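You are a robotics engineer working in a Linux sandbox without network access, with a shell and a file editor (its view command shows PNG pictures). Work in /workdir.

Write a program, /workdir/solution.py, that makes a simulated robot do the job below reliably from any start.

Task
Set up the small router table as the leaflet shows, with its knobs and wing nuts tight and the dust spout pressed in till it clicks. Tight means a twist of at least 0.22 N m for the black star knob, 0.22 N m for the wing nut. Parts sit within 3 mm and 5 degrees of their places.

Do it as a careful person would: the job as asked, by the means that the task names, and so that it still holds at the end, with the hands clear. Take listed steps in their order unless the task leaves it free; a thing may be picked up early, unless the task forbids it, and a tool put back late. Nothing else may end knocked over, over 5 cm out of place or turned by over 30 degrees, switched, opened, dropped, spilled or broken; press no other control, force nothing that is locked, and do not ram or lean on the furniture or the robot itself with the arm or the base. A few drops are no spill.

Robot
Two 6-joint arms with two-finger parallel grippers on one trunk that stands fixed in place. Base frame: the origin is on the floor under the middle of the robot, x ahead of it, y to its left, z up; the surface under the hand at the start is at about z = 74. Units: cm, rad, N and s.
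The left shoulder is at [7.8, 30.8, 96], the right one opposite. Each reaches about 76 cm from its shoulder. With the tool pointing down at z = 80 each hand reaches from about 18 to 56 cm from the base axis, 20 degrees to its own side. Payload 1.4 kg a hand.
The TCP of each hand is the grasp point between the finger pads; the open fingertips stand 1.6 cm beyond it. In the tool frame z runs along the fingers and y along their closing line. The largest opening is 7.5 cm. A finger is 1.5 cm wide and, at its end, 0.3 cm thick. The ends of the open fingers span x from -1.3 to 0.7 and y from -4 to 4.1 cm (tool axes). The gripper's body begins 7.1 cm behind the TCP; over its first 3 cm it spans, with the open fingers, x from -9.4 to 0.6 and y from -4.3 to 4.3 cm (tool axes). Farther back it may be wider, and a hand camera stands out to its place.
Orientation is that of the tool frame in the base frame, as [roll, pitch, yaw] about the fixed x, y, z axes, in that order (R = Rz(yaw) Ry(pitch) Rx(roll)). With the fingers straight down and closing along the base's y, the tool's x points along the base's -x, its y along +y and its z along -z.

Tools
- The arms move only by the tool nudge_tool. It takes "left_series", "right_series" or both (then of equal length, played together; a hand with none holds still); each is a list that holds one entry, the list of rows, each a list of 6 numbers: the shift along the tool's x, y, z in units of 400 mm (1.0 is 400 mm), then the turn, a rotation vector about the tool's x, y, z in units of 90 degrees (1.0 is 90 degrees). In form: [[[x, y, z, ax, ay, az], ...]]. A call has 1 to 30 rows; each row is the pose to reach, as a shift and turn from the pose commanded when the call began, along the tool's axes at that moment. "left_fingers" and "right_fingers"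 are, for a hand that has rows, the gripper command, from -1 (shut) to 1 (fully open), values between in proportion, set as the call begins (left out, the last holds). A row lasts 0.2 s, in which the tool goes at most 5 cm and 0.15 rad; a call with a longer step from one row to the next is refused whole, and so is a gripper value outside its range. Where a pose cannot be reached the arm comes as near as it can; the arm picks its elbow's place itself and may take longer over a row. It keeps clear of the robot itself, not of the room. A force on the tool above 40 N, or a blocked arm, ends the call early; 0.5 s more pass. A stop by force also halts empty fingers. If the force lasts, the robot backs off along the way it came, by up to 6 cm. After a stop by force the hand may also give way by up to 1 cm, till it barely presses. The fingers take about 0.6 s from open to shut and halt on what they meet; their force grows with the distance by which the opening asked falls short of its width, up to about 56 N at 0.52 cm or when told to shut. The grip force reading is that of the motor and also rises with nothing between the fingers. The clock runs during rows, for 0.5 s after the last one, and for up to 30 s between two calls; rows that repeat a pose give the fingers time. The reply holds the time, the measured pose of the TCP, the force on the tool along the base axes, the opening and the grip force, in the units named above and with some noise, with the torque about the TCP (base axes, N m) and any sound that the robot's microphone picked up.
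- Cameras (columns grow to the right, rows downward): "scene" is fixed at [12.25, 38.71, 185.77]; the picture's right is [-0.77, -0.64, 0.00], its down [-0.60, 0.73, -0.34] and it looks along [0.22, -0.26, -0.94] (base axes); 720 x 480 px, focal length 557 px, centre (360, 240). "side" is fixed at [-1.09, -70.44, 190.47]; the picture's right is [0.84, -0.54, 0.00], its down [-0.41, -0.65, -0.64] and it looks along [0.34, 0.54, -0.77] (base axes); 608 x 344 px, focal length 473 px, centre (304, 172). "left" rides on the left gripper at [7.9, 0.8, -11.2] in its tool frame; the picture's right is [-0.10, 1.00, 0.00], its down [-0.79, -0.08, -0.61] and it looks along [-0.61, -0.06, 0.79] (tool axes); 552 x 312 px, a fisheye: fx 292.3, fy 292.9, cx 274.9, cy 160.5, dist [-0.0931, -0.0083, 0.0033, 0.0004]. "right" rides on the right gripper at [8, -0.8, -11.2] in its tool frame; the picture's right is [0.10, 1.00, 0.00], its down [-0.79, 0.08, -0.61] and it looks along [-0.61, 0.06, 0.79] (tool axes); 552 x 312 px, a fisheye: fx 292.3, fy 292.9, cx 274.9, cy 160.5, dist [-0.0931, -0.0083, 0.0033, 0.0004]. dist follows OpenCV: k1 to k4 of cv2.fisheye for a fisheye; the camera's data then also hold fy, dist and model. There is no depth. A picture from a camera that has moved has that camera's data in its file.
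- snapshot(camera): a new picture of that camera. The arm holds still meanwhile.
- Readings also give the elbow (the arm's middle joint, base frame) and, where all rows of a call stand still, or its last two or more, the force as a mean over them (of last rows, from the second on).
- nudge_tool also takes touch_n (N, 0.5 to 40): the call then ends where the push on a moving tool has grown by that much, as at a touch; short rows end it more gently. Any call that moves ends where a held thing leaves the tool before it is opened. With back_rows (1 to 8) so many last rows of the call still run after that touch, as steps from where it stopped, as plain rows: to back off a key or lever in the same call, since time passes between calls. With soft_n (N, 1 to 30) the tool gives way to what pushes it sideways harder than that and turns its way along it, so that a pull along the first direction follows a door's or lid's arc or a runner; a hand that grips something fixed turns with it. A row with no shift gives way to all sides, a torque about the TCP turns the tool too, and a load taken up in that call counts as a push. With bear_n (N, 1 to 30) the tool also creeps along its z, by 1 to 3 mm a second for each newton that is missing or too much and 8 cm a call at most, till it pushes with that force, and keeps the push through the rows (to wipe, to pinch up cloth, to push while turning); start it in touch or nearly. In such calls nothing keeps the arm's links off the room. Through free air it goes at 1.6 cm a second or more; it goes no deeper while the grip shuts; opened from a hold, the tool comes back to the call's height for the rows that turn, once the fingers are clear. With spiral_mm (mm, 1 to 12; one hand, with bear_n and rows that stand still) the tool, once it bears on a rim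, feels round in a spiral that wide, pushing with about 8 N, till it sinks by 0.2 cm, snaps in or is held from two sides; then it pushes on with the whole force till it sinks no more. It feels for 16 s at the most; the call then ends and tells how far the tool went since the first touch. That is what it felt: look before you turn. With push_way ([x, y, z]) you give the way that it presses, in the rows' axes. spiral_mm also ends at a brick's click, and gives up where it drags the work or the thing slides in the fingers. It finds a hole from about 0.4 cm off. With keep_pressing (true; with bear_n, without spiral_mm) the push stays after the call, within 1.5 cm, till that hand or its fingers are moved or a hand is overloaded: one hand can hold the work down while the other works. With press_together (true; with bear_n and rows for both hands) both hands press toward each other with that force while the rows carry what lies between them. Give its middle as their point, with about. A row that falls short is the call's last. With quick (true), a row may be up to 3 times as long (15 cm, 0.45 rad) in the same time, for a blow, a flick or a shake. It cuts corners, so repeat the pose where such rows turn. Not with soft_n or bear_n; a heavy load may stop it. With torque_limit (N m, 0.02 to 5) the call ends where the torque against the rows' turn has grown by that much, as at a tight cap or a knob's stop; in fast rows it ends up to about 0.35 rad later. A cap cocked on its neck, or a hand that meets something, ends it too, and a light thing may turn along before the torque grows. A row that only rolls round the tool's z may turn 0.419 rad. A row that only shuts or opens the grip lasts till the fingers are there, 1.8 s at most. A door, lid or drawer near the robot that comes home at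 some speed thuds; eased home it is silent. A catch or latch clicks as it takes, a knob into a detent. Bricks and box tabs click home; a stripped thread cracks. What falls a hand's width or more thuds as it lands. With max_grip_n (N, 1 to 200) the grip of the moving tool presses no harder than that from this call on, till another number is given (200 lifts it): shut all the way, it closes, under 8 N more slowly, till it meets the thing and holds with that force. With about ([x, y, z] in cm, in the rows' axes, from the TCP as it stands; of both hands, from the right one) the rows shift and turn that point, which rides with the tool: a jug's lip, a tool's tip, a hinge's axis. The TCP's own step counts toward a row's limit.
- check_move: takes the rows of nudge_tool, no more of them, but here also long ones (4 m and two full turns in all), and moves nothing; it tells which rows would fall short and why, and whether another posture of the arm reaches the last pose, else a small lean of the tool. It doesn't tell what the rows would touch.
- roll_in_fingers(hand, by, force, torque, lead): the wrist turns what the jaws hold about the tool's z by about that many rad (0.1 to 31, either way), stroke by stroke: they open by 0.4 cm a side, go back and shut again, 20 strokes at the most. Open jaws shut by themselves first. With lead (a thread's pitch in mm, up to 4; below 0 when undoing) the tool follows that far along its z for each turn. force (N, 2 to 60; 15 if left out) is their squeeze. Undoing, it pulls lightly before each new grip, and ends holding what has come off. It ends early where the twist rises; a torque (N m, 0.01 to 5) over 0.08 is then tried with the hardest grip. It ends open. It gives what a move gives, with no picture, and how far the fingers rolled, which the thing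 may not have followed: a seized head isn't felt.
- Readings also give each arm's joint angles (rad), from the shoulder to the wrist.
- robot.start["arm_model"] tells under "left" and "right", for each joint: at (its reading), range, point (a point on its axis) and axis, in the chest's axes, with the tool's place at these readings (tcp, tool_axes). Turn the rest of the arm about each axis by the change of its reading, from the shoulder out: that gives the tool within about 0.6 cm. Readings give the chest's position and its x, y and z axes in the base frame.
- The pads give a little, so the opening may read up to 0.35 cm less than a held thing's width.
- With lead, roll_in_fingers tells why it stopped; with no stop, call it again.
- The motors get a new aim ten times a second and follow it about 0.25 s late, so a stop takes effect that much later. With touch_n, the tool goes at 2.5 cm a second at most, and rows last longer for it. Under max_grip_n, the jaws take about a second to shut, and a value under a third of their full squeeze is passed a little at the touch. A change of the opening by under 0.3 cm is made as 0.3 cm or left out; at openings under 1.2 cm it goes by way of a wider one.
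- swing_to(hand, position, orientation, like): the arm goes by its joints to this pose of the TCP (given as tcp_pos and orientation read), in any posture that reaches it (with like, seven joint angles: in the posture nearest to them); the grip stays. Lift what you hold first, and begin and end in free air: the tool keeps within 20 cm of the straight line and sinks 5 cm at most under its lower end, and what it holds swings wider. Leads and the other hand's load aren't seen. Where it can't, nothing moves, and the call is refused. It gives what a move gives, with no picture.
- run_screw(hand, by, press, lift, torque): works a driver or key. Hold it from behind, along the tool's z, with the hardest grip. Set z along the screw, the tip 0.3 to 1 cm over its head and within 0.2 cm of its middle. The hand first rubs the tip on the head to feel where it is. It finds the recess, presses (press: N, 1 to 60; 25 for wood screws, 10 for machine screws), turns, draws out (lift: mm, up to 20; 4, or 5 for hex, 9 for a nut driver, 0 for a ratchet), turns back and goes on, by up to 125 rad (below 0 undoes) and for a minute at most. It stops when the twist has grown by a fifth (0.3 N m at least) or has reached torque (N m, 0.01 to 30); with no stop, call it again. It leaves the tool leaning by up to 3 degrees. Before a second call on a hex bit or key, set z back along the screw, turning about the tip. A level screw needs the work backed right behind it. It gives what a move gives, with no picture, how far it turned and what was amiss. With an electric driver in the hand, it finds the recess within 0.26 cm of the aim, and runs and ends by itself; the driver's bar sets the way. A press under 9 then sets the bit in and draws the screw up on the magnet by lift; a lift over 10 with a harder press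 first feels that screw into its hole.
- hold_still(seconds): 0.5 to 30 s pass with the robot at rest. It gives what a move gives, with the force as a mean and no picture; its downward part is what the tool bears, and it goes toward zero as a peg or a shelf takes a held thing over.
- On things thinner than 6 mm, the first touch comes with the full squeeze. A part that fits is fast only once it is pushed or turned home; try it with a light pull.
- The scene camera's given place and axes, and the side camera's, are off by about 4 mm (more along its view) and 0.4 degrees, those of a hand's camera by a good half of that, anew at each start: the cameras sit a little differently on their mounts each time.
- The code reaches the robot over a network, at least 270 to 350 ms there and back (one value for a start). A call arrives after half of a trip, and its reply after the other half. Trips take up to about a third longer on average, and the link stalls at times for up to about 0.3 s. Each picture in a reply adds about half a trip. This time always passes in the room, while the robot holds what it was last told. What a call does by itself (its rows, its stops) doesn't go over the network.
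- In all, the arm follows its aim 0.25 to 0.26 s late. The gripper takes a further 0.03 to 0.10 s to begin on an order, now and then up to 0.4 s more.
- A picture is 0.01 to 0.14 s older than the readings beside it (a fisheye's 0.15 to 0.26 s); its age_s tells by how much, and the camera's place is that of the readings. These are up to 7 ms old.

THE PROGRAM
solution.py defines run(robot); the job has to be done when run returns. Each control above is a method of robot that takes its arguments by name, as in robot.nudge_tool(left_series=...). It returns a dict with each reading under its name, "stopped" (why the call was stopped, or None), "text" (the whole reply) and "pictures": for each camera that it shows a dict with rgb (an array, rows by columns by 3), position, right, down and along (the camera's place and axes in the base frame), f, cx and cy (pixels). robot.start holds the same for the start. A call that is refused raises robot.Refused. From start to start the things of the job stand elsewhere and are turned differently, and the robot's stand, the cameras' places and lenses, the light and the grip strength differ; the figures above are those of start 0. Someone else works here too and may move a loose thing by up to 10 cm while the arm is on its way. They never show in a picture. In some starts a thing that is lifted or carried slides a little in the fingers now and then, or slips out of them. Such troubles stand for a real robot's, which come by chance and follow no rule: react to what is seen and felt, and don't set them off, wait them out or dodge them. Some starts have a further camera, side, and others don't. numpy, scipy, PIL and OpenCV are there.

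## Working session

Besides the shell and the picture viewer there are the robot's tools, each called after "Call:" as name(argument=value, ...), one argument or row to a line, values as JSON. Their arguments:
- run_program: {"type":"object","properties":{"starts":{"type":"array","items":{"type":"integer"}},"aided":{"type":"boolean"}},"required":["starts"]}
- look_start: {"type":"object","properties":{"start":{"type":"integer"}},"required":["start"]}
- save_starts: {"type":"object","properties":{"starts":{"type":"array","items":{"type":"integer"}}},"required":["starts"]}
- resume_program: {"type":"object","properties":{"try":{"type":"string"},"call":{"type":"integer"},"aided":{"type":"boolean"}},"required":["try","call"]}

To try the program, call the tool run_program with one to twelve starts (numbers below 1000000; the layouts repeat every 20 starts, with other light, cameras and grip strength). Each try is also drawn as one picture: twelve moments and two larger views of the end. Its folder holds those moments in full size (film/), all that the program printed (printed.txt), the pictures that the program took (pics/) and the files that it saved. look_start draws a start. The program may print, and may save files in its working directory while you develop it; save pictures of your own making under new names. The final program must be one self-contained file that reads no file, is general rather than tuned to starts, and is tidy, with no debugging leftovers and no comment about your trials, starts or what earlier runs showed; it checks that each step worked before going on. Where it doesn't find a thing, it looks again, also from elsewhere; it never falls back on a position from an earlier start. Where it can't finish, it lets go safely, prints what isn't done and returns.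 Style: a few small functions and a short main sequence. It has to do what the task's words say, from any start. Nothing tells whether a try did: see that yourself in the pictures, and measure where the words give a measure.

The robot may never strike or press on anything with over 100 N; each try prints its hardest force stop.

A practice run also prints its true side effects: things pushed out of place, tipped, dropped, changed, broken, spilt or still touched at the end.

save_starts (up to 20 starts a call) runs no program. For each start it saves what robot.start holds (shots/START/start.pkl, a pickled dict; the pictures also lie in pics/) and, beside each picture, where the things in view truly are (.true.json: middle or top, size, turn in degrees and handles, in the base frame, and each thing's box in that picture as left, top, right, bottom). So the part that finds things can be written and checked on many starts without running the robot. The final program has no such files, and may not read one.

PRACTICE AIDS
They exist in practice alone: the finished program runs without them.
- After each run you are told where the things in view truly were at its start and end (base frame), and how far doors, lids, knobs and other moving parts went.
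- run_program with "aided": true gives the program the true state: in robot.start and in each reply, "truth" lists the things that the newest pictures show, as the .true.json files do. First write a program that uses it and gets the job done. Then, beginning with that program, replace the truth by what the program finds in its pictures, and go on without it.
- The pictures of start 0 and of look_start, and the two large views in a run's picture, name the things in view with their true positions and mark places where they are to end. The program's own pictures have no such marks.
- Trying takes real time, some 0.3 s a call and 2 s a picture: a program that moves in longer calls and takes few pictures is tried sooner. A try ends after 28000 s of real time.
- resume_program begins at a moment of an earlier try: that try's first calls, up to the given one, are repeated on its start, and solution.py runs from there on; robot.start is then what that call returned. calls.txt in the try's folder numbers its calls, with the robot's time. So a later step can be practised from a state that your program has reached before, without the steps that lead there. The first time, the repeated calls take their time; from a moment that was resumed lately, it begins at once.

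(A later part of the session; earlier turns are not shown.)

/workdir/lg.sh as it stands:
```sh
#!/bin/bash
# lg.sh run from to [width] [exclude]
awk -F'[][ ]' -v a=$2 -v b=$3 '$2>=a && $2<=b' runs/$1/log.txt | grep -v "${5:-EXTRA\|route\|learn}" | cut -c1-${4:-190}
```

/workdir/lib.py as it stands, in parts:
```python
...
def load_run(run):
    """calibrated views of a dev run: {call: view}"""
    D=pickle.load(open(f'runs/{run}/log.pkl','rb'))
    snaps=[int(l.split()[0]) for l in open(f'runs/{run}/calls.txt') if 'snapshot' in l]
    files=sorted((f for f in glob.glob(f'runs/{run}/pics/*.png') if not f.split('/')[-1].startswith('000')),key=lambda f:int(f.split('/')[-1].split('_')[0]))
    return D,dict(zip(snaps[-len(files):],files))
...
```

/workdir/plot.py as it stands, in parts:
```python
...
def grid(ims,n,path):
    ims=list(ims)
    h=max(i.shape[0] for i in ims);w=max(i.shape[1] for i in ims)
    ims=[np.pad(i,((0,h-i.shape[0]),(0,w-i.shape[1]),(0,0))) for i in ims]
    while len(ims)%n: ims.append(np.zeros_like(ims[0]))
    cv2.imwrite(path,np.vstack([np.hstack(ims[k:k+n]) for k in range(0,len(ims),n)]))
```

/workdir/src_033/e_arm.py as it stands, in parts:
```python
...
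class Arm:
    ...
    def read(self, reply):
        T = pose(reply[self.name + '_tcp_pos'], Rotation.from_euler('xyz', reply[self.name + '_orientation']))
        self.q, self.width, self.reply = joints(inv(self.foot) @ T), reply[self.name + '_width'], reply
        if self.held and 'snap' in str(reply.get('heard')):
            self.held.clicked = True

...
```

View /workdir/view/sv.png

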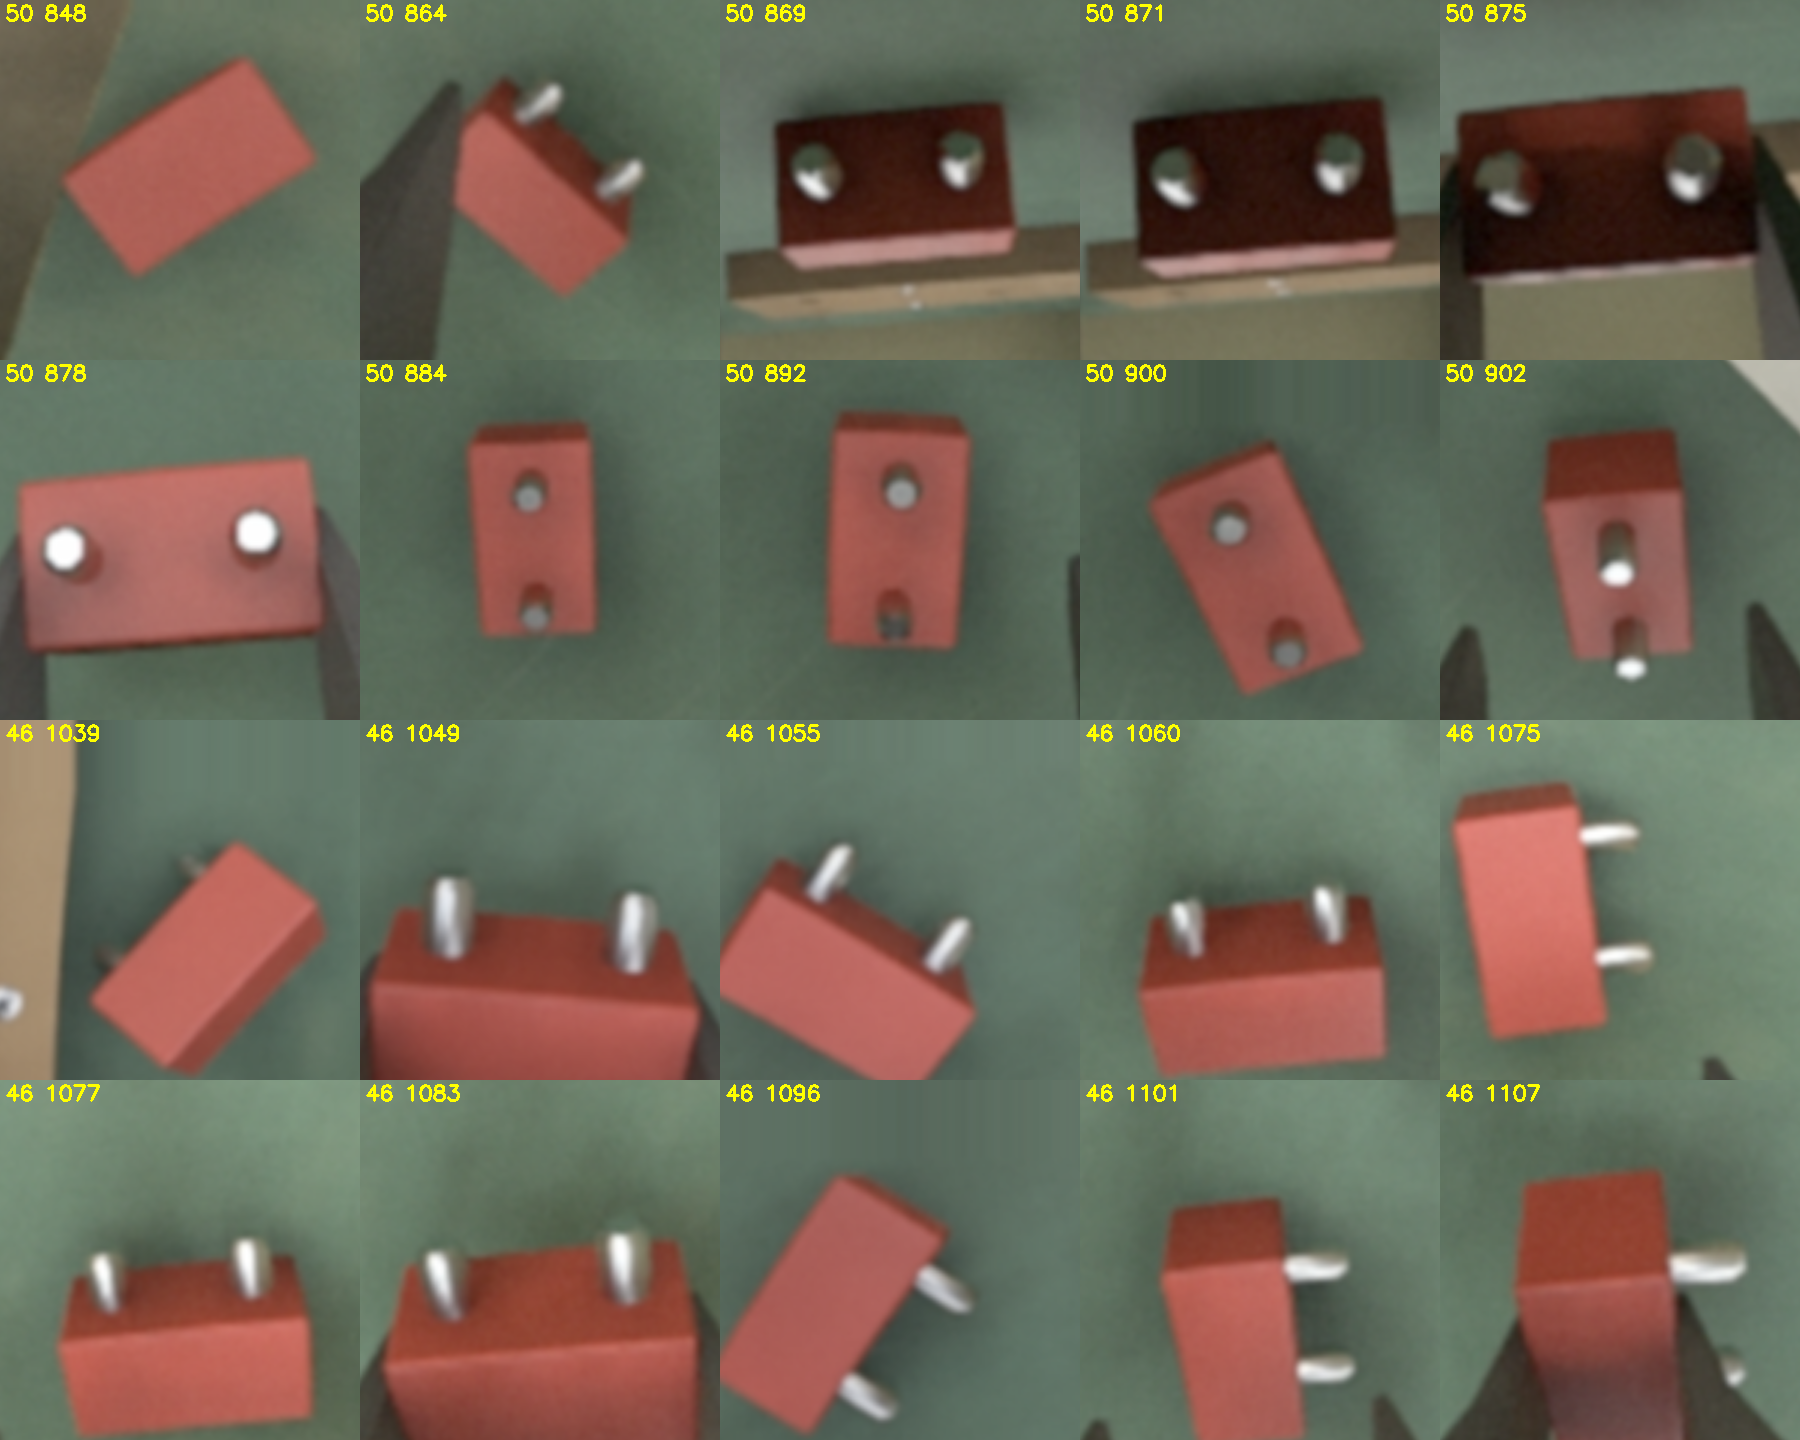

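```bash
cd /workdir && echo 51; ./lg.sh 034_start51 0 280 170 "EXTRA\|learn\|follow\|route\|table left\|table right\|peck\|press\|sweep" | grep -v "noted \(knob\|nut\|riser\|feath\|block\|spout\|rack\|fence\)" | head -60; echo 57; ./lg.sh 034_start57 0 245 170 "EXTRA\|learn\|follow\|route\|table left\|table right\|peck\|press\|sweep" | grep -v "noted \(knob\|nut\|riser\|feath\|block\|spout\|rack\|fence\|guard\)" | head -70
```

```text
51
[6 16] table seen scene 0.94 [-0.16  0.15  0.68 -0.   -0.   -0.  ]
[6 16]    noted guard [45.72 -3.24 75.31] 0.85 [0.88 0.94] [10.16 -0.36  0.06] tilt 20.9/21 yaw 122.4/122.0
[6 16]    noted washer [34.8   8.36 74.4 ] 0.73 [0.74 0.98] [ 9.96 -1.43 -0.03] tilt 0.1/0 yaw 10.0/-107.0
[7 16] table seen side 0.95 [-0.77 -0.18  0.21 -0.    0.   -0.01]
[35 104]    noted guard [45.2  -3.45 75.33] 0.51 [0.55 0.89] [ 4.96 -2.52  0.28] tilt 18.6/21 yaw 122.3/122.0
[35 104]    noted washer [44.99 -6.61 74.48] 0.26 [0.34 0.66] [ 3.91 -3.15  0.83] tilt 1.2/0 yaw 0.0/-24.0
[46 158]    noted washer [34.73  8.18 74.44] 0.88 [0.88 1.  ] [ 9.29 -3.23  0.44] tilt 0.1/0 yaw -0.0/-107.0
[46 158]    noted guard [45.7  -3.5  75.29] 0.75 [0.91 0.75] [10.03 -3.05 -0.1 ] tilt 20.3/21 yaw 122.9/122.0
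[46 158]    noted washer [45.61 -6.67 74.34] 0.26 [0.29 0.85] [10.06 -3.74 -0.64] tilt 1.2/0 yaw 9.8/-24.0
[48 169]    noted guard [46.11 -3.39 75.37] 0.74 [0.8 0.9] [14.12 -1.92  0.7 ] tilt 19.2/21 yaw 123.0/122.0
[54 192]    noted washer [34.86  8.21 74.44] 0.87 [0.87 1.  ] [10.6  -2.85  0.39] tilt 0.1/0 yaw 10.1/-107.0
[106 379] STATE 0
[106 379] plan fence [50.82 58.32] 20 cost 2.6 left first 1.1 to goal 0.0 lean 11.0 10.0
[106 379] examine fence [50.82 58.32 76.33]
[109 390] plan fence [50.99 58.36] 20 cost 2.6 left first 1.1 to goal 0.0 lean 11.0 10.0
[111 402] part fence share 0.92 moved [-0.61  0.89 -0.98 -0.05  0.21 -0.06] truth [8.36 1.47 0.34] tilt 0.4/0 yaw 7.5/7.0
[113 404] part fence share 0.9 moved [-1.6   0.92 -0.21  0.18  0.07  0.29] truth [6.75 2.27 0.01] tilt 0.2/0 yaw 7.8/7.0
[115 408] grip fence 6.0 F [-2.9, -3.1, 4.1] M [-0.11, 0.86, 0.11] w 6.0 lag [  6.  36.   0. -16.  19.  13.]
[117 410] held fence share 0.87 moved [-0.13 -0.28  0.29 -0.09 -0.23 -0.01] truth [7.99 0.25 2.44] tilt 0.3/1 yaw 7.6/7.0 w 6.0
[117 410] STATE held
[121 422] held fence share 0.87 moved [ 0.02  0.07 -0.1  -0.01 -0.07 -0.02] truth [ 8.67  0.57 -0.37] tilt 0.4/0 yaw -83.1/-84.0 w 6.0
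[123 424] held fence share 0.89 moved [-0.01 -0.01 -0.    0.01 -0.01 -0.  ] truth [ 8.43  0.15 -0.29] tilt 0.3/0 yaw -83.1/-83.0 w 6.0
[132 438] check fence 0.92 [ 0.1  -0.18  0.56  0.06 -0.52  0.05] TRUE [-0.21  0.51 -0.  ] tilt 0 yaw 0.0
[133 438] DONE fence TRUE [-0.21  0.51 -0.  ] tilt 0 yaw 0.0
[133 438] STATE 1
[133 438] examine washer [34.86  8.21 74.44]
[135 445]    noted washer [34.68  8.12 74.48] 0.91 [0.95 0.95] [ 8.83 -3.81  0.8 ] tilt 0.3/0 yaw 10.3/-107.0
[135 445] plan washer [34.68  8.12] 16 cost 3.3 left first 0.0 to goal 1.8 lean 11.0 10.0
[137 455] part washer share 0.89 moved [ 1.82  1.65  0.2  -0.13  0.01 -0.06] truth [10.65 -2.15  1.  ] tilt 0.4/0 yaw 10.3/-107.0
[139 457] part washer share 0.91 moved [-0.94 -0.13  0.47 -0.18  0.    0.  ] truth [ 9.7 -2.2  1.3] tilt 0.2/0 yaw 10.3/-107.0
[141 461] grip washer 2.26 F [-0.7, 0.0, 6.2] M [-0.04, 0.07, -0.03] w 2.26 lag [ -5.  21.  15. -25. -15.  -8.]
[143 463] held washer share 0.69 moved [-0.67 -0.34  0.32 -0.01 -5.06  0.  ] truth [11.53 -0.44  1.46] tilt 5.2/0 yaw 10.5/-107.0 w 2.26
[143 463] STATE held
[146 472] held washer share 0.8 moved [-0.58 -0.22  1.76 -0.02  1.35  0.  ] truth [10.47  0.35 -0.65] tilt 1.6/5 yaw -8.5/-126.0 w 2.26
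[148 475] held washer share 0.75 moved [-0.7  -0.09  1.09  0.01 -0.33 -0.  ] truth [ 9.51 -0.06 -1.58] tilt 0.4/4 yaw -8.3/-126.0 w 2.26
[157 488] check washer 0.91 [-0.29  0.58  0.04 -0.19  0.01 -0.01] TRUE [ 0.39  0.92 -0.  ] tilt 0 yaw -116.0
[158 488] DONE washer TRUE [ 0.39  0.92 -0.  ] tilt 0 yaw -116.0
[158 488] STATE 2
[161 500] table seen scene 0.91 [-0.24 -0.09  0.18  0.   -0.   -0.  ]
[161 500]    noted guard [45.7  -3.23 75.31] 0.84 [0.88 0.94] [10.05 -0.31  0.06] tilt 20.9/21 yaw 122.4/122.0
[161 500]    noted washer [ 36.09 -14.87  74.39] 0.26 [0.37 0.58] [-85.05 -85.73  -0.05] tilt 0.0/0 yaw -0.0/-24.0
[162 500] table seen side 0.94 [-0.18 -0.14  0.03  0.    0.   -0.  ]
[162 500]    noted washer [ 36.79 -15.36  74.4 ] 0.33 [0.47 0.58] [-78.12 -90.61   0.04] tilt 0.0/0 yaw 0.0/-24.0
[162 500] examine washer [ 36.79 -15.36  74.4 ]
[165 519] examine nut [ 35.88 -14.96  74.62]
[167 528] plan nut [ 35.98 -15.1 ] 408 cost 1.5 right first 0.0 to [39.27  7.73] 0.0 lean 13.0 13.0
[169 536] part nut share 0.6 moved [-0.01  0.88 -0.04  0.02  0.04 -1.43] truth [ 5.46 -1.2  -0.71] tilt 90.2/90 yaw -21.3/-23.0
[171 539] part nut share 0.56 moved [ 0.89  0.35  0.01  0.03  0.05 -1.06] truth [ 6.14 -0.77 -0.75] tilt 90.0/90 yaw -22.4/-23.0
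[173 543] grip nut 3.5 F [1.0, 0.1, 6.9] M [0.02, 0.13, 0.09] w 3.5 lag [  6.  20.  10. -27.  22.  12.]
[175 545] held nut share 0.32 moved [ 0.15 -0.11  0.02 -0.01  0.29 -0.02] truth [ 7.18 -3.24 -1.73] tilt 89.7/90 yaw -22.4/-25.0 w 3.5
[178 555] held nut share 0.47 moved [-0.9   0.32 -0.55  0.06 -0.54  0.02] truth [ 6.01 -0.56  0.99] tilt 90.4/90 yaw -135.0/-138.0 w 3.5
[182 563] examine nut [38.47  8.52 74.62]
[187 584] examine washer [ 36.79 -15.36  74.4 ]
[196 621]    on top washer [45.32 14.63 82.81] 0.39 [0.58 0.54] [-77.82 -74.72  -9.91] tilt 1.2/0 yaw -0.3/-125.0
[198 628]    on top washer [45.55 32.04 82.6 ] 0.34 [0.54 0.47] [-75.53  99.45 -11.95] tilt 0.0/0 yaw -0.1/-125.0
[198 628] examine nut [29.49  7.69 74.54]
[205 653]    noted washer [44.75 -6.22 74.41] 0.4 [0.52 0.67] [1.54 0.8  0.08] tilt 0.2/0 yaw 0.1/-24.0
[208 670]    noted guard [45.28 -3.35 75.3 ] 0.82 [0.91 0.86] [ 5.8  -1.52  0.  ] tilt 20.7/21 yaw 122.4/122.0
[208 670]    noted washer [45.21 -6.44 74.43] 0.25 [0.32 0.68] [ 6.06 -1.36  0.34] tilt 0.2/0 yaw 10.2/-24.0
[217 711]    noted guard [45.62 -3.59 75.3 ] 0.75 [0.9  0.77] [ 9.19 -3.9   0.02] tilt 20.4/21 yaw 122.8/122.0
57
[7 19] table seen scene 0.97 [ 0.  -0.   0.1  0.  -0.   0. ]
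[7 19]    noted washer [ 47.8  -14.32  74.4 ] 0.86 [0.86 1.  ] [-1.01  3.78 -0.01] tilt 0.0/0 yaw 10.0/116.0
[7 19]    noted washer [39.82 10.68 74.4 ] 0.82 [0.82 1.  ] [ 1.18  3.8  -0.01] tilt 0.0/0 yaw 10.0/-80.0
[8 19] table seen side 0.8 [ 0.15 -0.21  0.52 -0.   -0.    0.01]
[36 109] STATE 0
[36 109] plan fence [53.39 38.37] 8 cost 4.0 left first 0.0 to [54.67 18.77] 0.0 lean 16.0 15.0
[36 109] examine fence [53.39 38.37 76.38]
[40 128] plan fence [53.22 37.96] 8 cost 4.0 left first 0.0 to [54.67 18.77] 0.0 lean 15.0 15.0
[42 141] part fence share 0.88 moved [ 0.35  0.57  0.3  -0.01 -0.03  0.08] truth [3.57 2.14 0.38] tilt 0.3/0 yaw -2.0/-2.0
[44 143] part fence share 0.86 moved [-0.85  1.71 -0.13 -0.06  0.33  0.1 ] truth [2.83 3.87 0.19] tilt 0.3/0 yaw -1.9/-2.0
[46 148] grip fence 6.0 F [2.5, -1.2, 5.4] M [0.13, 0.61, 0.12] w 6.0 lag [  8.  27.  18. -26.  19.  15.]
[48 150] held fence share 0.66 moved [-0.03  0.2  -0.03 -0.26 -0.05  0.03] truth [3.81 1.61 0.4 ] tilt 0.5/0 yaw -2.0/-1.0 w 6.0
[50 157] held fence share 0.85 moved [-0.09 -0.25 -0.04 -0.09 -0.08 -0.07] truth [2.29 1.72 0.63] tilt 0.4/0 yaw -89.0/-89.0 w 6.0
[54 165] plan fence [54.63 18.77] 8 cost 2.5 left first 0.1 to goal 0.9 lean 26.0 26.0
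[56 170] part fence share 0.82 moved [-0.06  0.25  0.01  0.15  0.02  0.11] truth [2.21 1.86 0.01] tilt 0.1/0 yaw -89.3/-89.0
[58 173] part fence share 0.81 moved [-0.2   1.77 -0.41  0.22  0.09  0.16] truth [ 2.05  3.53 -0.4 ] tilt 0.2/0 yaw -89.2/-89.0
[60 177] grip fence 6.0 F [-3.9, -0.5, 0.7] M [0.37, 0.06, 0.17] w 6.0 lag [  7.  26. -23. -23.  19.  12.]
[62 179] held fence share 0.81 moved [-0.48  0.08 -0.15 -0.08 -0.19 -0.1 ] truth [2.35 2.53 0.45] tilt 0.8/1 yaw -89.1/-89.0 w 6.0
[62 179] STATE held
[65 186] held fence share 0.81 moved [ 0.1  -0.06 -0.17  0.04 -0.07 -0.03] truth [2.46 2.1  0.47] tilt 0.2/0 yaw -89.2/-89.0 w 6.0
[67 188] held fence share 0.77 moved [ 0.07  0.03 -0.28 -0.03  0.01 -0.  ] truth [ 2.96  2.74 -0.2 ] tilt 0.7/1 yaw -89.2/-89.0 w 6.0
[76 202] check fence 0.86 [ 0.92 -0.01  0.11 -0.02 -0.29 -0.19] TRUE [ 1.51  1.08 -0.  ] tilt 0 yaw 0.0
[77 202] DONE fence TRUE [ 1.51  1.08 -0.  ] tilt 0 yaw 0.0
[77 202] STATE 1
[77 202] haul [-3.5  -7.68  1.4 ] [-9.19  7.71  0.  ] cost 26.1 far [3. 0. 3. 0. 0. 0. 0. 0. 0. 0. 0.] yaw -4.0 edge -1.8 ['washer']
[77 202] examine washer [39.82 10.68 74.4 ]
[80 214] haul [-3.5  -7.68  1.4 ] [-9.19  7.71  0.  ] cost 26.1 far [3. 0. 3. 0. 0. 0. 0. 0. 0. 0. 0.] yaw -4.0 edge -1.8 []
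[85 236] stud 0.53
[86 242] hauled [  2.98  -7.98  -1.11 -24.58 -11.76 -14.28] F [11.3, -9.0, -0.3] M [0.21, 0.57, -0.03] w 0.53 lag [ 35. -27.  47. 127. -88.  41.]
[91 252] haul [11.    7.15  1.3 ] [-1.04  5.91  0.  ] cost 12.8 far [0. 0. 0. 0. 0. 0. 0. 0. 0. 0. 0.] yaw 4.0 edge -2.6 []
[95 263] stud 0.72
[96 266] hauled [  8.26 -11.7   -1.15 -28.16 -31.02 -16.71] F [8.4, -11.4, -2.0] M [0.43, 0.16, 0.01] w 0.72 lag [ 56. -49.  43.  88. -98.  46.]
[101 276] examine washer [ 47.8  -14.32  74.4 ]
[105 293]    noted washer [ 47.81 -14.45  74.52] 0.82 [0.91 0.86] [-0.91  2.55  1.16] tilt 3.6/0 yaw -0.5/116.0
[105 293] plan washer [ 47.81 -14.45] 16 cost 4.8 right first 0.0 to [42.5 -1. ] 0.0 lean 14.0 10.0
[107 299] part washer share 0.81 moved [ 0.21 -1.86 -0.44 -0.07  0.17  0.06] truth [-0.68  0.7   0.72] tilt 3.4/0 yaw -0.4/116.0
[109 302] part washer share 0.83 moved [ 0.04 -0.28  0.29  0.06 -0.17  0.03] truth [-0.72  0.43  0.85] tilt 0.2/0 yaw -0.3/116.0
[111 306] grip washer 2.24 F [-4.5, -1.7, 2.2] M [0.0, 0.04, 0.0] w 2.24 lag [ -8.  29. -20. -25.  17.   1.]
[113 308] held washer share 0.76 moved [-1.61 -0.49  1.32 -0.1  -2.84  0.01] truth [0.66 1.94 0.03] tilt 3.0/0 yaw -0.0/117.0 w 2.24
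[115 315] held washer share 0.92 moved [-0.53  0.15  0.8  -0.05 -0.34  0.01] truth [ 0.74 -0.46 -1.67] tilt 0.2/4 yaw -89.8/27.0 w 2.24
[119 323] examine washer [42.53 -0.86 74.4 ]
[121 327]    noted washer [42.44 -0.83 74.46] 0.83 [0.91 0.86] [0.39 0.74 0.58] tilt 0.3/0 yaw 0.3/27.0
[121 327] plan washer [42.44 -0.83] 16 cost 3.3 left first 0.0 to goal 1.8 lean 11.0 10.0
[126 351] part washer share 0.89 moved [-0.6   1.62  0.03  0.    0.07  0.02] truth [-0.21  2.36  0.61] tilt 0.2/0 yaw 0.4/27.0
[128 354] part washer share 0.91 moved [ 0.47  1.86  0.02 -0.07 -0.08  0.03] truth [0.25 4.27 0.56] tilt 0.1/0 yaw 0.4/27.0
[130 358] grip washer 2.28 F [-3.2, 1.2, 3.7] M [0.06, -0.01, 0.02] w 2.28 lag [  6.  22.  18. -31.  13.   3.]
[132 360] held washer share 0.9 moved [-1.41  0.11  1.23  0.03 -3.42 -0.  ] truth [ 1.3   2.76 -0.3 ] tilt 3.7/0 yaw 0.7/27.0 w 2.28
[132 360] STATE held
[135 368] held washer share 0.81 moved [-0.48 -0.12  0.91 -0.02 -0.62  0.  ] truth [ 3.27  2.25 -0.18] tilt 0.6/3 yaw 14.2/41.0 w 2.28
[137 370] held washer share 0.79 moved [-0.05 -0.08  0.06 -0.03 -0.02  0.  ] truth [ 3.52  2.72 -1.64] tilt 0.9/3 yaw 14.3/41.0 w 2.28
[146 384] check washer 0.89 [-0.26  0.19  0.   -0.16 -0.14  0.08] TRUE [ 0.5 -1.  -0. ] tilt 0 yaw 26.0
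[147 384] DONE washer TRUE [ 0.5 -1.  -0. ] tilt 0 yaw 26.0
[147 384] STATE 2
[150 396] table seen scene 0.97 [-0.13  0.    0.06  0.    0.   -0.  ]
[151 396] table seen side 0.84 [-0.24  0.1   0.14 -0.   -0.   -0.  ]
[151 396]    noted washer [71.86 69.98 74.39] 0.43 [0.61 0.57] [200.63 566.84 -94.06] tilt 0.0/0 yaw 10.0/41.0
[151 396] examine washer [71.86 69.98 74.39]
[157 425]    on top washer [44.88 24.61 82.59] 0.34 [0.6  0.39] [-69.22 113.06 -12.06] tilt 0.1/0 yaw 10.0/41.0
[242 746] TROUBLE no washer is to be found
```

```bash
cd /workdir && grep -n "snapshot" runs/034_start57/calls.txt | sed -n '1,3p;22,34p'; python3 - <<'EOF'
exec(open('lib.py').read())
D,files=load_run('034_start57')
for s in D['shots']:
    if s['call'] in (7,40,76,80,83,90,100,150,151) : print(s['call'],s['tag'],[t['centre'] for t in s['truth'].get('washer',[])])
ims=[cv2.resize(cv2.imread(files[c]),(900,int(900*cv2.imread(files[c]).shape[0]/cv2.imread(files[c]).shape[1]))) for c in (7,80,150,151)]
ims=[cv2.copyMakeBorder(i,0,600-i.shape[0],0,0,0) for i in ims]
grid(ims,2,'view/sv.png')
EOF
```

```text
7:7 19.3 s snapshot
8:8 27.0 s snapshot
11:11 37.0 s snapshot
62:62 179.2 s snapshot
65:65 186.7 s snapshot
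67:67 188.7 s snapshot
71:71 194.8 s snapshot
76:76 202.8 s snapshot
77:77 203.5 s snapshot
80:80 214.9 s snapshot
83:83 231.5 s snapshot
91:91 252.9 s snapshot
93:93 258.1 s snapshot
101:101 276.4 s snapshot
105:105 293.1 s snapshot
107:107 299.6 s snapshot
7 note [[39.7, 10.3, 74.4], [47.9, -14.7, 74.4]]
40 note [[39.7, 10.3, 74.4], [47.9, -14.7, 74.4]]
76 table [[39.7, 10.3, 74.4], [47.9, -14.7, 74.4]]
76 check [[39.7, 10.3, 74.4], [47.9, -14.7, 74.4]]
80 note [[45.7, 9.9, 74.4], [47.9, -14.7, 74.4]]
83 table [[45.7, 9.9, 74.4], [47.9, -14.7, 74.4]]
150 note [[45.6, 11.7, 74.4], [51.8, 13.3, 83.8]]
151 note [[51.8, 13.3, 83.8]]
```

View /workdir/view/sv.png

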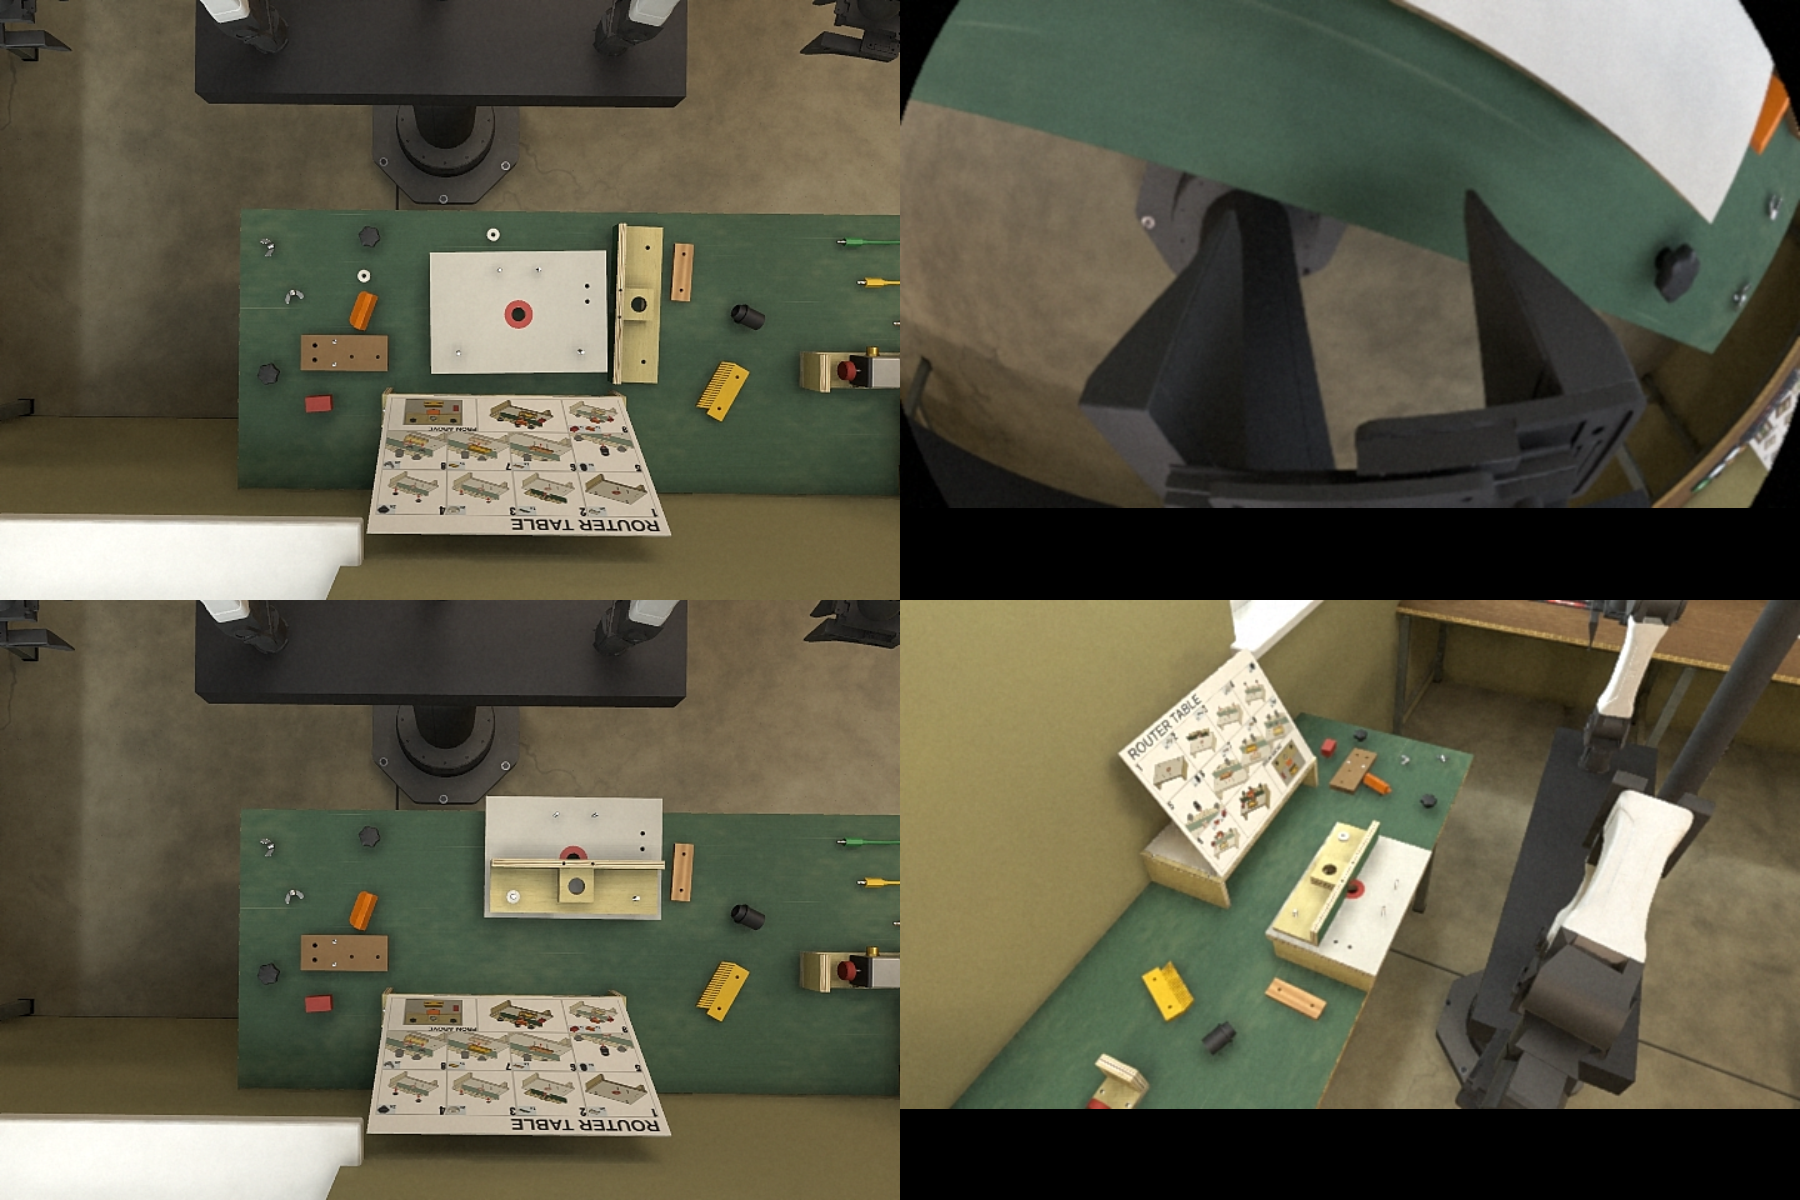

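```bash
cd /workdir && ./lg.sh 034_start56 232 275 260 "EXTRA\|learn\|noted\|table left" | sed 's/\[ *[0-9. ]*\]$//'; echo; ./lg.sh 034_start56 545 585 220 "EXTRA\|learn\|table left" | grep -v "noted [^n]"
```

```text
[233 599]    follow left 6 miss [ 1.38 -0.69  1.2  -5.   -6.74  0.37]
[234 599] DONE knob TRUE [-0.41 -0.26  0.  ] tilt 0 yaw -120.1
[234 599] STATE 4
[234 599] examine knob [ 49.85 -22.11  75.17]
[234 599] route left [ 10.65  56.96 102.  ] len 93.0 gap [2.31 4.  ] 2.7
[236 609]    follow left 33 miss [-0.38  0.44  1.59  0.21  3.49 -2.77]
[236 609] route right [ 51.06 -21.25  81.24] len 91.0 gap [4.   3.69] 3.7
[238 619]    follow right 32 miss [ 2.98  1.82 -0.89 10.   -9.59 -5.83]
[239 619] plan knob [ 45.63 -14.43] 44 cost 3.0 left first 0.6 to goal 0.9 lean 29.0 26.0
[239 619] route right [ 10.65 -56.94 102.  ] len 91.0 gap [3.31 4.  ] 3.4
[241 632]    follow right 32 miss [-1.15  0.36  0.7  -3.47 10.16  4.86]
[241 632] route left [ 43.28 -14.14  80.37] len 116.0 gap [4.   2.42] 3.1
[243 645]    follow left 40 miss [-0.03 -1.22  0.63 -2.03 -7.57  5.68]
[244 645] part knob share 0.5 moved [ 3.73 -1.48  1.35  3.64  0.18 -1.99] truth [2.11 7.52 0.66] tilt 0.8/0 yaw 0.9/179.0
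[245 649]    follow left 11 miss [-0.01  1.13  0.63 -3.06 -0.31 -1.56]
[246 649] part knob share 0.5 moved [ 1.38 -0.13  0.2  -0.11  0.06 -0.59] truth [3.51 7.43 0.78] tilt 0.1/0 yaw 0.3/179.0
[247 653]    follow left 12 miss [ -9.36  10.69 -18.03  40.81  43.77  -1.7 ]
[248 655]    follow left 5 miss [-8.78  9.18 -9.24 44.51 34.77 -1.64]
[249 656] STOP {'stopped': 'stopped in row 4 (left hand): the force on the tool passed its limit at 40 N (the readings are from after the stop); the commanded pose is now the measured one', 'stops so far': '1, the hardest at 40 N', 'stopped in row 4 (left hand
[250 658] TROUBLE the left arm was stopped
[253 663]    follow left 8 miss [ 2.18 -0.95 -0.09 -4.43 -5.05  6.29]
[254 664] route left [ 10.65  56.96 102.  ] len 123.0 gap [1.9 4. ] 2.8
[256 676]    follow left 43 miss [ 0.84  0.13 -0.2  -3.56 -0.92 -3.84]
[257 676] table seen scene 0.88 [-0.09 -0.03  0.01 -0.    0.    0.  ]
[258 676] table seen side 0.94 [-0.1  -0.08  0.13  0.    0.    0.  ]
[258 676] examine knob [ 46.07 -14.46  75.17]
[258 676] route right [ 48.16 -14.7   81.32] len 93.0 gap [4.   3.69] 3.7
[260 693]    follow right 32 miss [ 3.13  1.53 -1.   10.47 -2.5  21.31]
[261 693] plan knob [ 45.79 -14.4 ] 44 cost 3.0 right first 0.0 to [40.  0.] 0.0 lean 6.0 10.0
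[261 693] route right [ 45.36 -15.61  80.23] len 24.0 gap [3.96 2.89] 3.0
[262 701]    follow right 10 miss [ 2.7  -0.    1.92  3.6  -8.44 -4.96]
[263 701] part knob share 0.43 moved [ 0.77 -0.38  0.09 -0.    0.05 -0.16] truth [ 0.77  9.68 -3.42] tilt 4.5/0 yaw 0.6/179.0
[264 704]    follow right 5 miss [ 1.05 -0.42 -0.08  0.6  -2.9  -0.81]
[265 704] part knob share 0.45 moved [ 0.31 -1.05  0.21  0.07  0.06 -1.09] truth [ 1.82  8.79 -2.17] tilt 0.1/0 yaw -0.5/179.0
[266 706]    follow right 5 miss [ 2.03  0.94  0.51 -0.9  -6.26  2.38]
[267 708] grip knob 3.51 F [-4.9, -2.0, 1.2] M [0.05, 0.05, 0.07] w 3.51 lag [  0.  22. -12. -14.  14.  14.]
[268 710]    follow right 4 miss [-0.17  0.13  1.46  1.74 -2.08 -0.89]
[269 710] held knob share 0.53 moved [-1.75  0.4  -0.87  0.01  0.38 -0.01] truth [ 3.26  9.09 -1.16] tilt 0.4/1 yaw -0.6/179.0 w 3.51
[269 710] route right [40.3  -1.18 79.45] len 52.0 gap [2.68 3.34] 3.1
[270 717]    follow right 19 miss [-0.71 -1.87 -1.57 -8.89  4.85 -5.77]
[271 717] held knob share 0.57 moved [-0.04 -0.09 -0.05 -0.02 -0.07  0.02] truth [-3.03  9.14 -0.7 ] tilt 0.6/0 yaw 119.7/-60.0 w 3.51
[272 719]    follow right 4 miss [-0.01  0.03 -0.9  -1.97  1.28  3.33]
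[273 721]    follow right 3 miss [-0.43 -0.86  0.5  -1.28  2.51  1.85]
[275 724]    follow right 5 miss [ 0.66  0.05 -0.77 -2.56  0.51 -0.39]
[275 724] examine knob [39.95 -0.09 75.17]
[275 724] route right [42.11 -1.52 81.39] len 72.0 gap [2.44 3.69] 2.9

[546 1428]    follow right 7 miss [-0.12 -0.5   0.13  0.96  0.15  2.85]
[546 1428] examine nut [32.51 -5.09 75.19]
[546 1428] route right [35.52 -4.81 80.11] len 71.0 gap [3.   3.07] 3.1
[548 1436]    follow right 25 miss [-0.53 -1.29  0.11  0.23  3.22  0.42]
[549 1436]    noted nut [32.74 -5.55 75.02] 0.53 [0.76 0.57] [-0.64  6.46 -0.61] tilt 2.6/0 yaw 24.1/-157.0
[549 1436] plan nut [32.74 -5.55] 450 cost 1.5 left first 0.0 to goal 0.0 lean 13.0 10.0
[549 1436] route right [ 10.65 -56.94 102.  ] len 103.0 gap [3.33 4.  ] 3.5
[551 1449]    follow right 36 miss [-5.17 -0.07  1.54 -7.1  25.14 -0.59]
[551 1449] route left [31.98 -5.42 80.71] len 112.0 gap [4.   3.04] 3.3
[553 1460]    follow left 39 miss [ 0.39 -1.81  0.9  -8.52 -0.73  0.75]
[554 1460] part nut share 0.5 moved [ 0.41  2.26 -0.33 -0.04  0.05  0.46] truth [-0.22  8.73 -0.94] tilt 2.7/0 yaw 24.5/-157.0
[555 1462]    follow left 3 miss [ 0.63 -0.85 -0.31  1.14 -3.22  0.53]
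[556 1462] part nut share 0.5 moved [ 0.82 -0.1   0.18  0.03  0.02 -0.68] truth [ 0.61  8.61 -0.72] tilt 0.0/0 yaw 23.9/-157.0
[557 1465]    follow left 5 miss [ 2.34 -2.11  2.12 -9.91 -7.96 -0.35]
[558 1466] grip nut 3.48 F [-2.9, 3.0, 2.8] M [0.05, -0.02, 0.07] w 3.48 lag [ -1.  28. -15. -17.  19.  15.]
[559 1468]    follow left 4 miss [ 1.31  0.79 -1.14  1.69  0.29  0.52]
[560 1468] held nut share 0.32 moved [ 0.32 -0.3   0.03 -0.05  0.34  0.01] truth [ 2.12  8.89 -0.11] tilt 0.5/0 yaw 23.9/-157.0 w 3.48
[560 1468] STATE held
[560 1468] route left [36.84 22.69 89.16] len 61.0 gap [2.93 1.34] 2.2
[561 1473] STOP {'stopped': 'stopped in row 14 (left hand): the held thing left the tool; the commanded pose is now the measured one', 'heard': 'thud', 'stops so far': '1, the hardest at 40 N', 'stopped in row 14 (left h
[562 1474] TROUBLE the left arm was stopped
[565 1477] route left [ 10.65  56.96 102.  ] len 88.0 gap [4. 4.] 4.0
[567 1486]    follow left 31 miss [ 0.11  0.04  0.29  2.98 -4.14 -5.86]
[568 1486] table seen scene 0.87 [-0.   -0.15  0.04 -0.    0.    0.  ]
[568 1486]    noted nut [59.66 12.84 74.5 ] 0.57 [0.62 0.86] [ 0.5  12.43 -1.07] tilt 114.1/114 yaw -110.6/-132.0
[568 1486]    noted nut [ 71.5  -11.72  74.62] 0.5 [0.68 0.62] [ 1.12 12.88 -0.78] tilt 89.9/90 yaw 130.1/136.0
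[569 1486] table seen side 0.95 [ 0.   -0.21  0.13  0.    0.    0.  ]
[569 1486] route left [37.01 19.85 89.65] len 90.0 gap [4.   3.32] 3.3
[571 1502]    follow left 31 miss [  0.07  -1.24   0.77 -16.09  -2.45  -1.76]
[572 1502] left on nut 0.18 [ 0.01 -1.02  6.91  0.15  0.07  7.3 ] TRUE [ 228.8 -110.  -111. ] tilt 114 yaw -42.0
[572 1502] examine nut [59.66 12.84 74.5 ]
[572 1502] route left [52.93 16.52 92.49] len 26.0 gap [3.28 3.15] 3.1
[573 1506]    follow left 10 miss [ 0.31  1.14  2.22 -2.05 -8.67  2.87]
[574 1506]    noted nut [59.85 12.68 74.54] 0.59 [0.71 0.76] [ 2.36 10.84 -0.7 ] tilt 114.1/114 yaw -129.4/-132.0
[574 1506] plan nut NONE [59.85 12.68 74.54] take [inf inf] goal 0.45863126234011026 450
[574 1506] plan nut NONE [59.85 12.68 74.54] take [inf inf] goal 0.45863126234011026 450
[574 1506] plan nut NONE [59.85 12.68 74.54] take [inf inf] goal 0.45863126234011026 450
[574 1506] plan nut NONE [59.85 12.68 74.54] take [inf inf] goal 0.45863126234011026 450
[574 1506] plan nut NONE [59.85 12.68 74.54] take [inf inf] goal 0.40928782410538334 450
[574 1506] TROUBLE the nut is out of reach
[576 1539] route left [ 10.65  56.96 102.  ] len 90.0 gap [2.79 4.  ] 3.2
[578 1550]    follow left 32 miss [ 0.62 -0.65  0.1   2.85 -4.79  0.66]
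[579 1550] table seen scene 0.88 [ 0.03 -0.07  0.04 -0.    0.    0.  ]
[579 1550]    noted nut [ 71.51 -11.72  74.62] 0.51 [0.68 0.64] [ 1.25 12.93 -0.81] tilt 90.0/90 yaw 130.1/136.0
[579 1550]    noted nut [59.79 12.73 74.61] 0.5 [0.62 0.73] [ 1.8  11.37  0.11] tilt 90.0/114 yaw -109.9/-132.0
[580 1550] table seen side 0.95 [ 0.03 -0.13  0.14  0.    0.    0.  ]
[580 1550] examine nut [59.79 12.73 74.61]
[580 1550] route left [52.5  11.47 93.03] len 91.0 gap [4.   2.97] 3.3
[582 1565]    follow left 32 miss [-0.65 -2.15  2.68 -9.58 -7.17 -5.23]
[583 1565]    noted nut [59.75 12.38 74.52] 0.63 [0.73 0.79] [ 1.43  7.86 -0.82] tilt 114.0/114 yaw -131.6/-132.0
[583 1565] plan nut NONE [59.75 12.38 74.52] take [inf inf] goal 0.4590920865590974 450
[583 1565] plan nut NONE [59.75 12.38 74.52] take [inf inf] goal 0.4590920865590974 450
[583 1565] plan nut NONE [59.75 12.38 74.52] take [inf inf] goal 0.4590920865590974 450
[583 1565] plan nut NONE [59.75 12.38 74.52] take [inf inf] goal 0.4590920865590974 450
[583 1565] plan nut NONE [59.75 12.38 74.52] take [inf inf] goal 0.40974864832437047 450
[583 1565] TROUBLE the nut is out of reach
[585 1597] route left [ 10.65  56.96 102.  ] len 93.0 gap [2.67 4.  ] 3.4
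```

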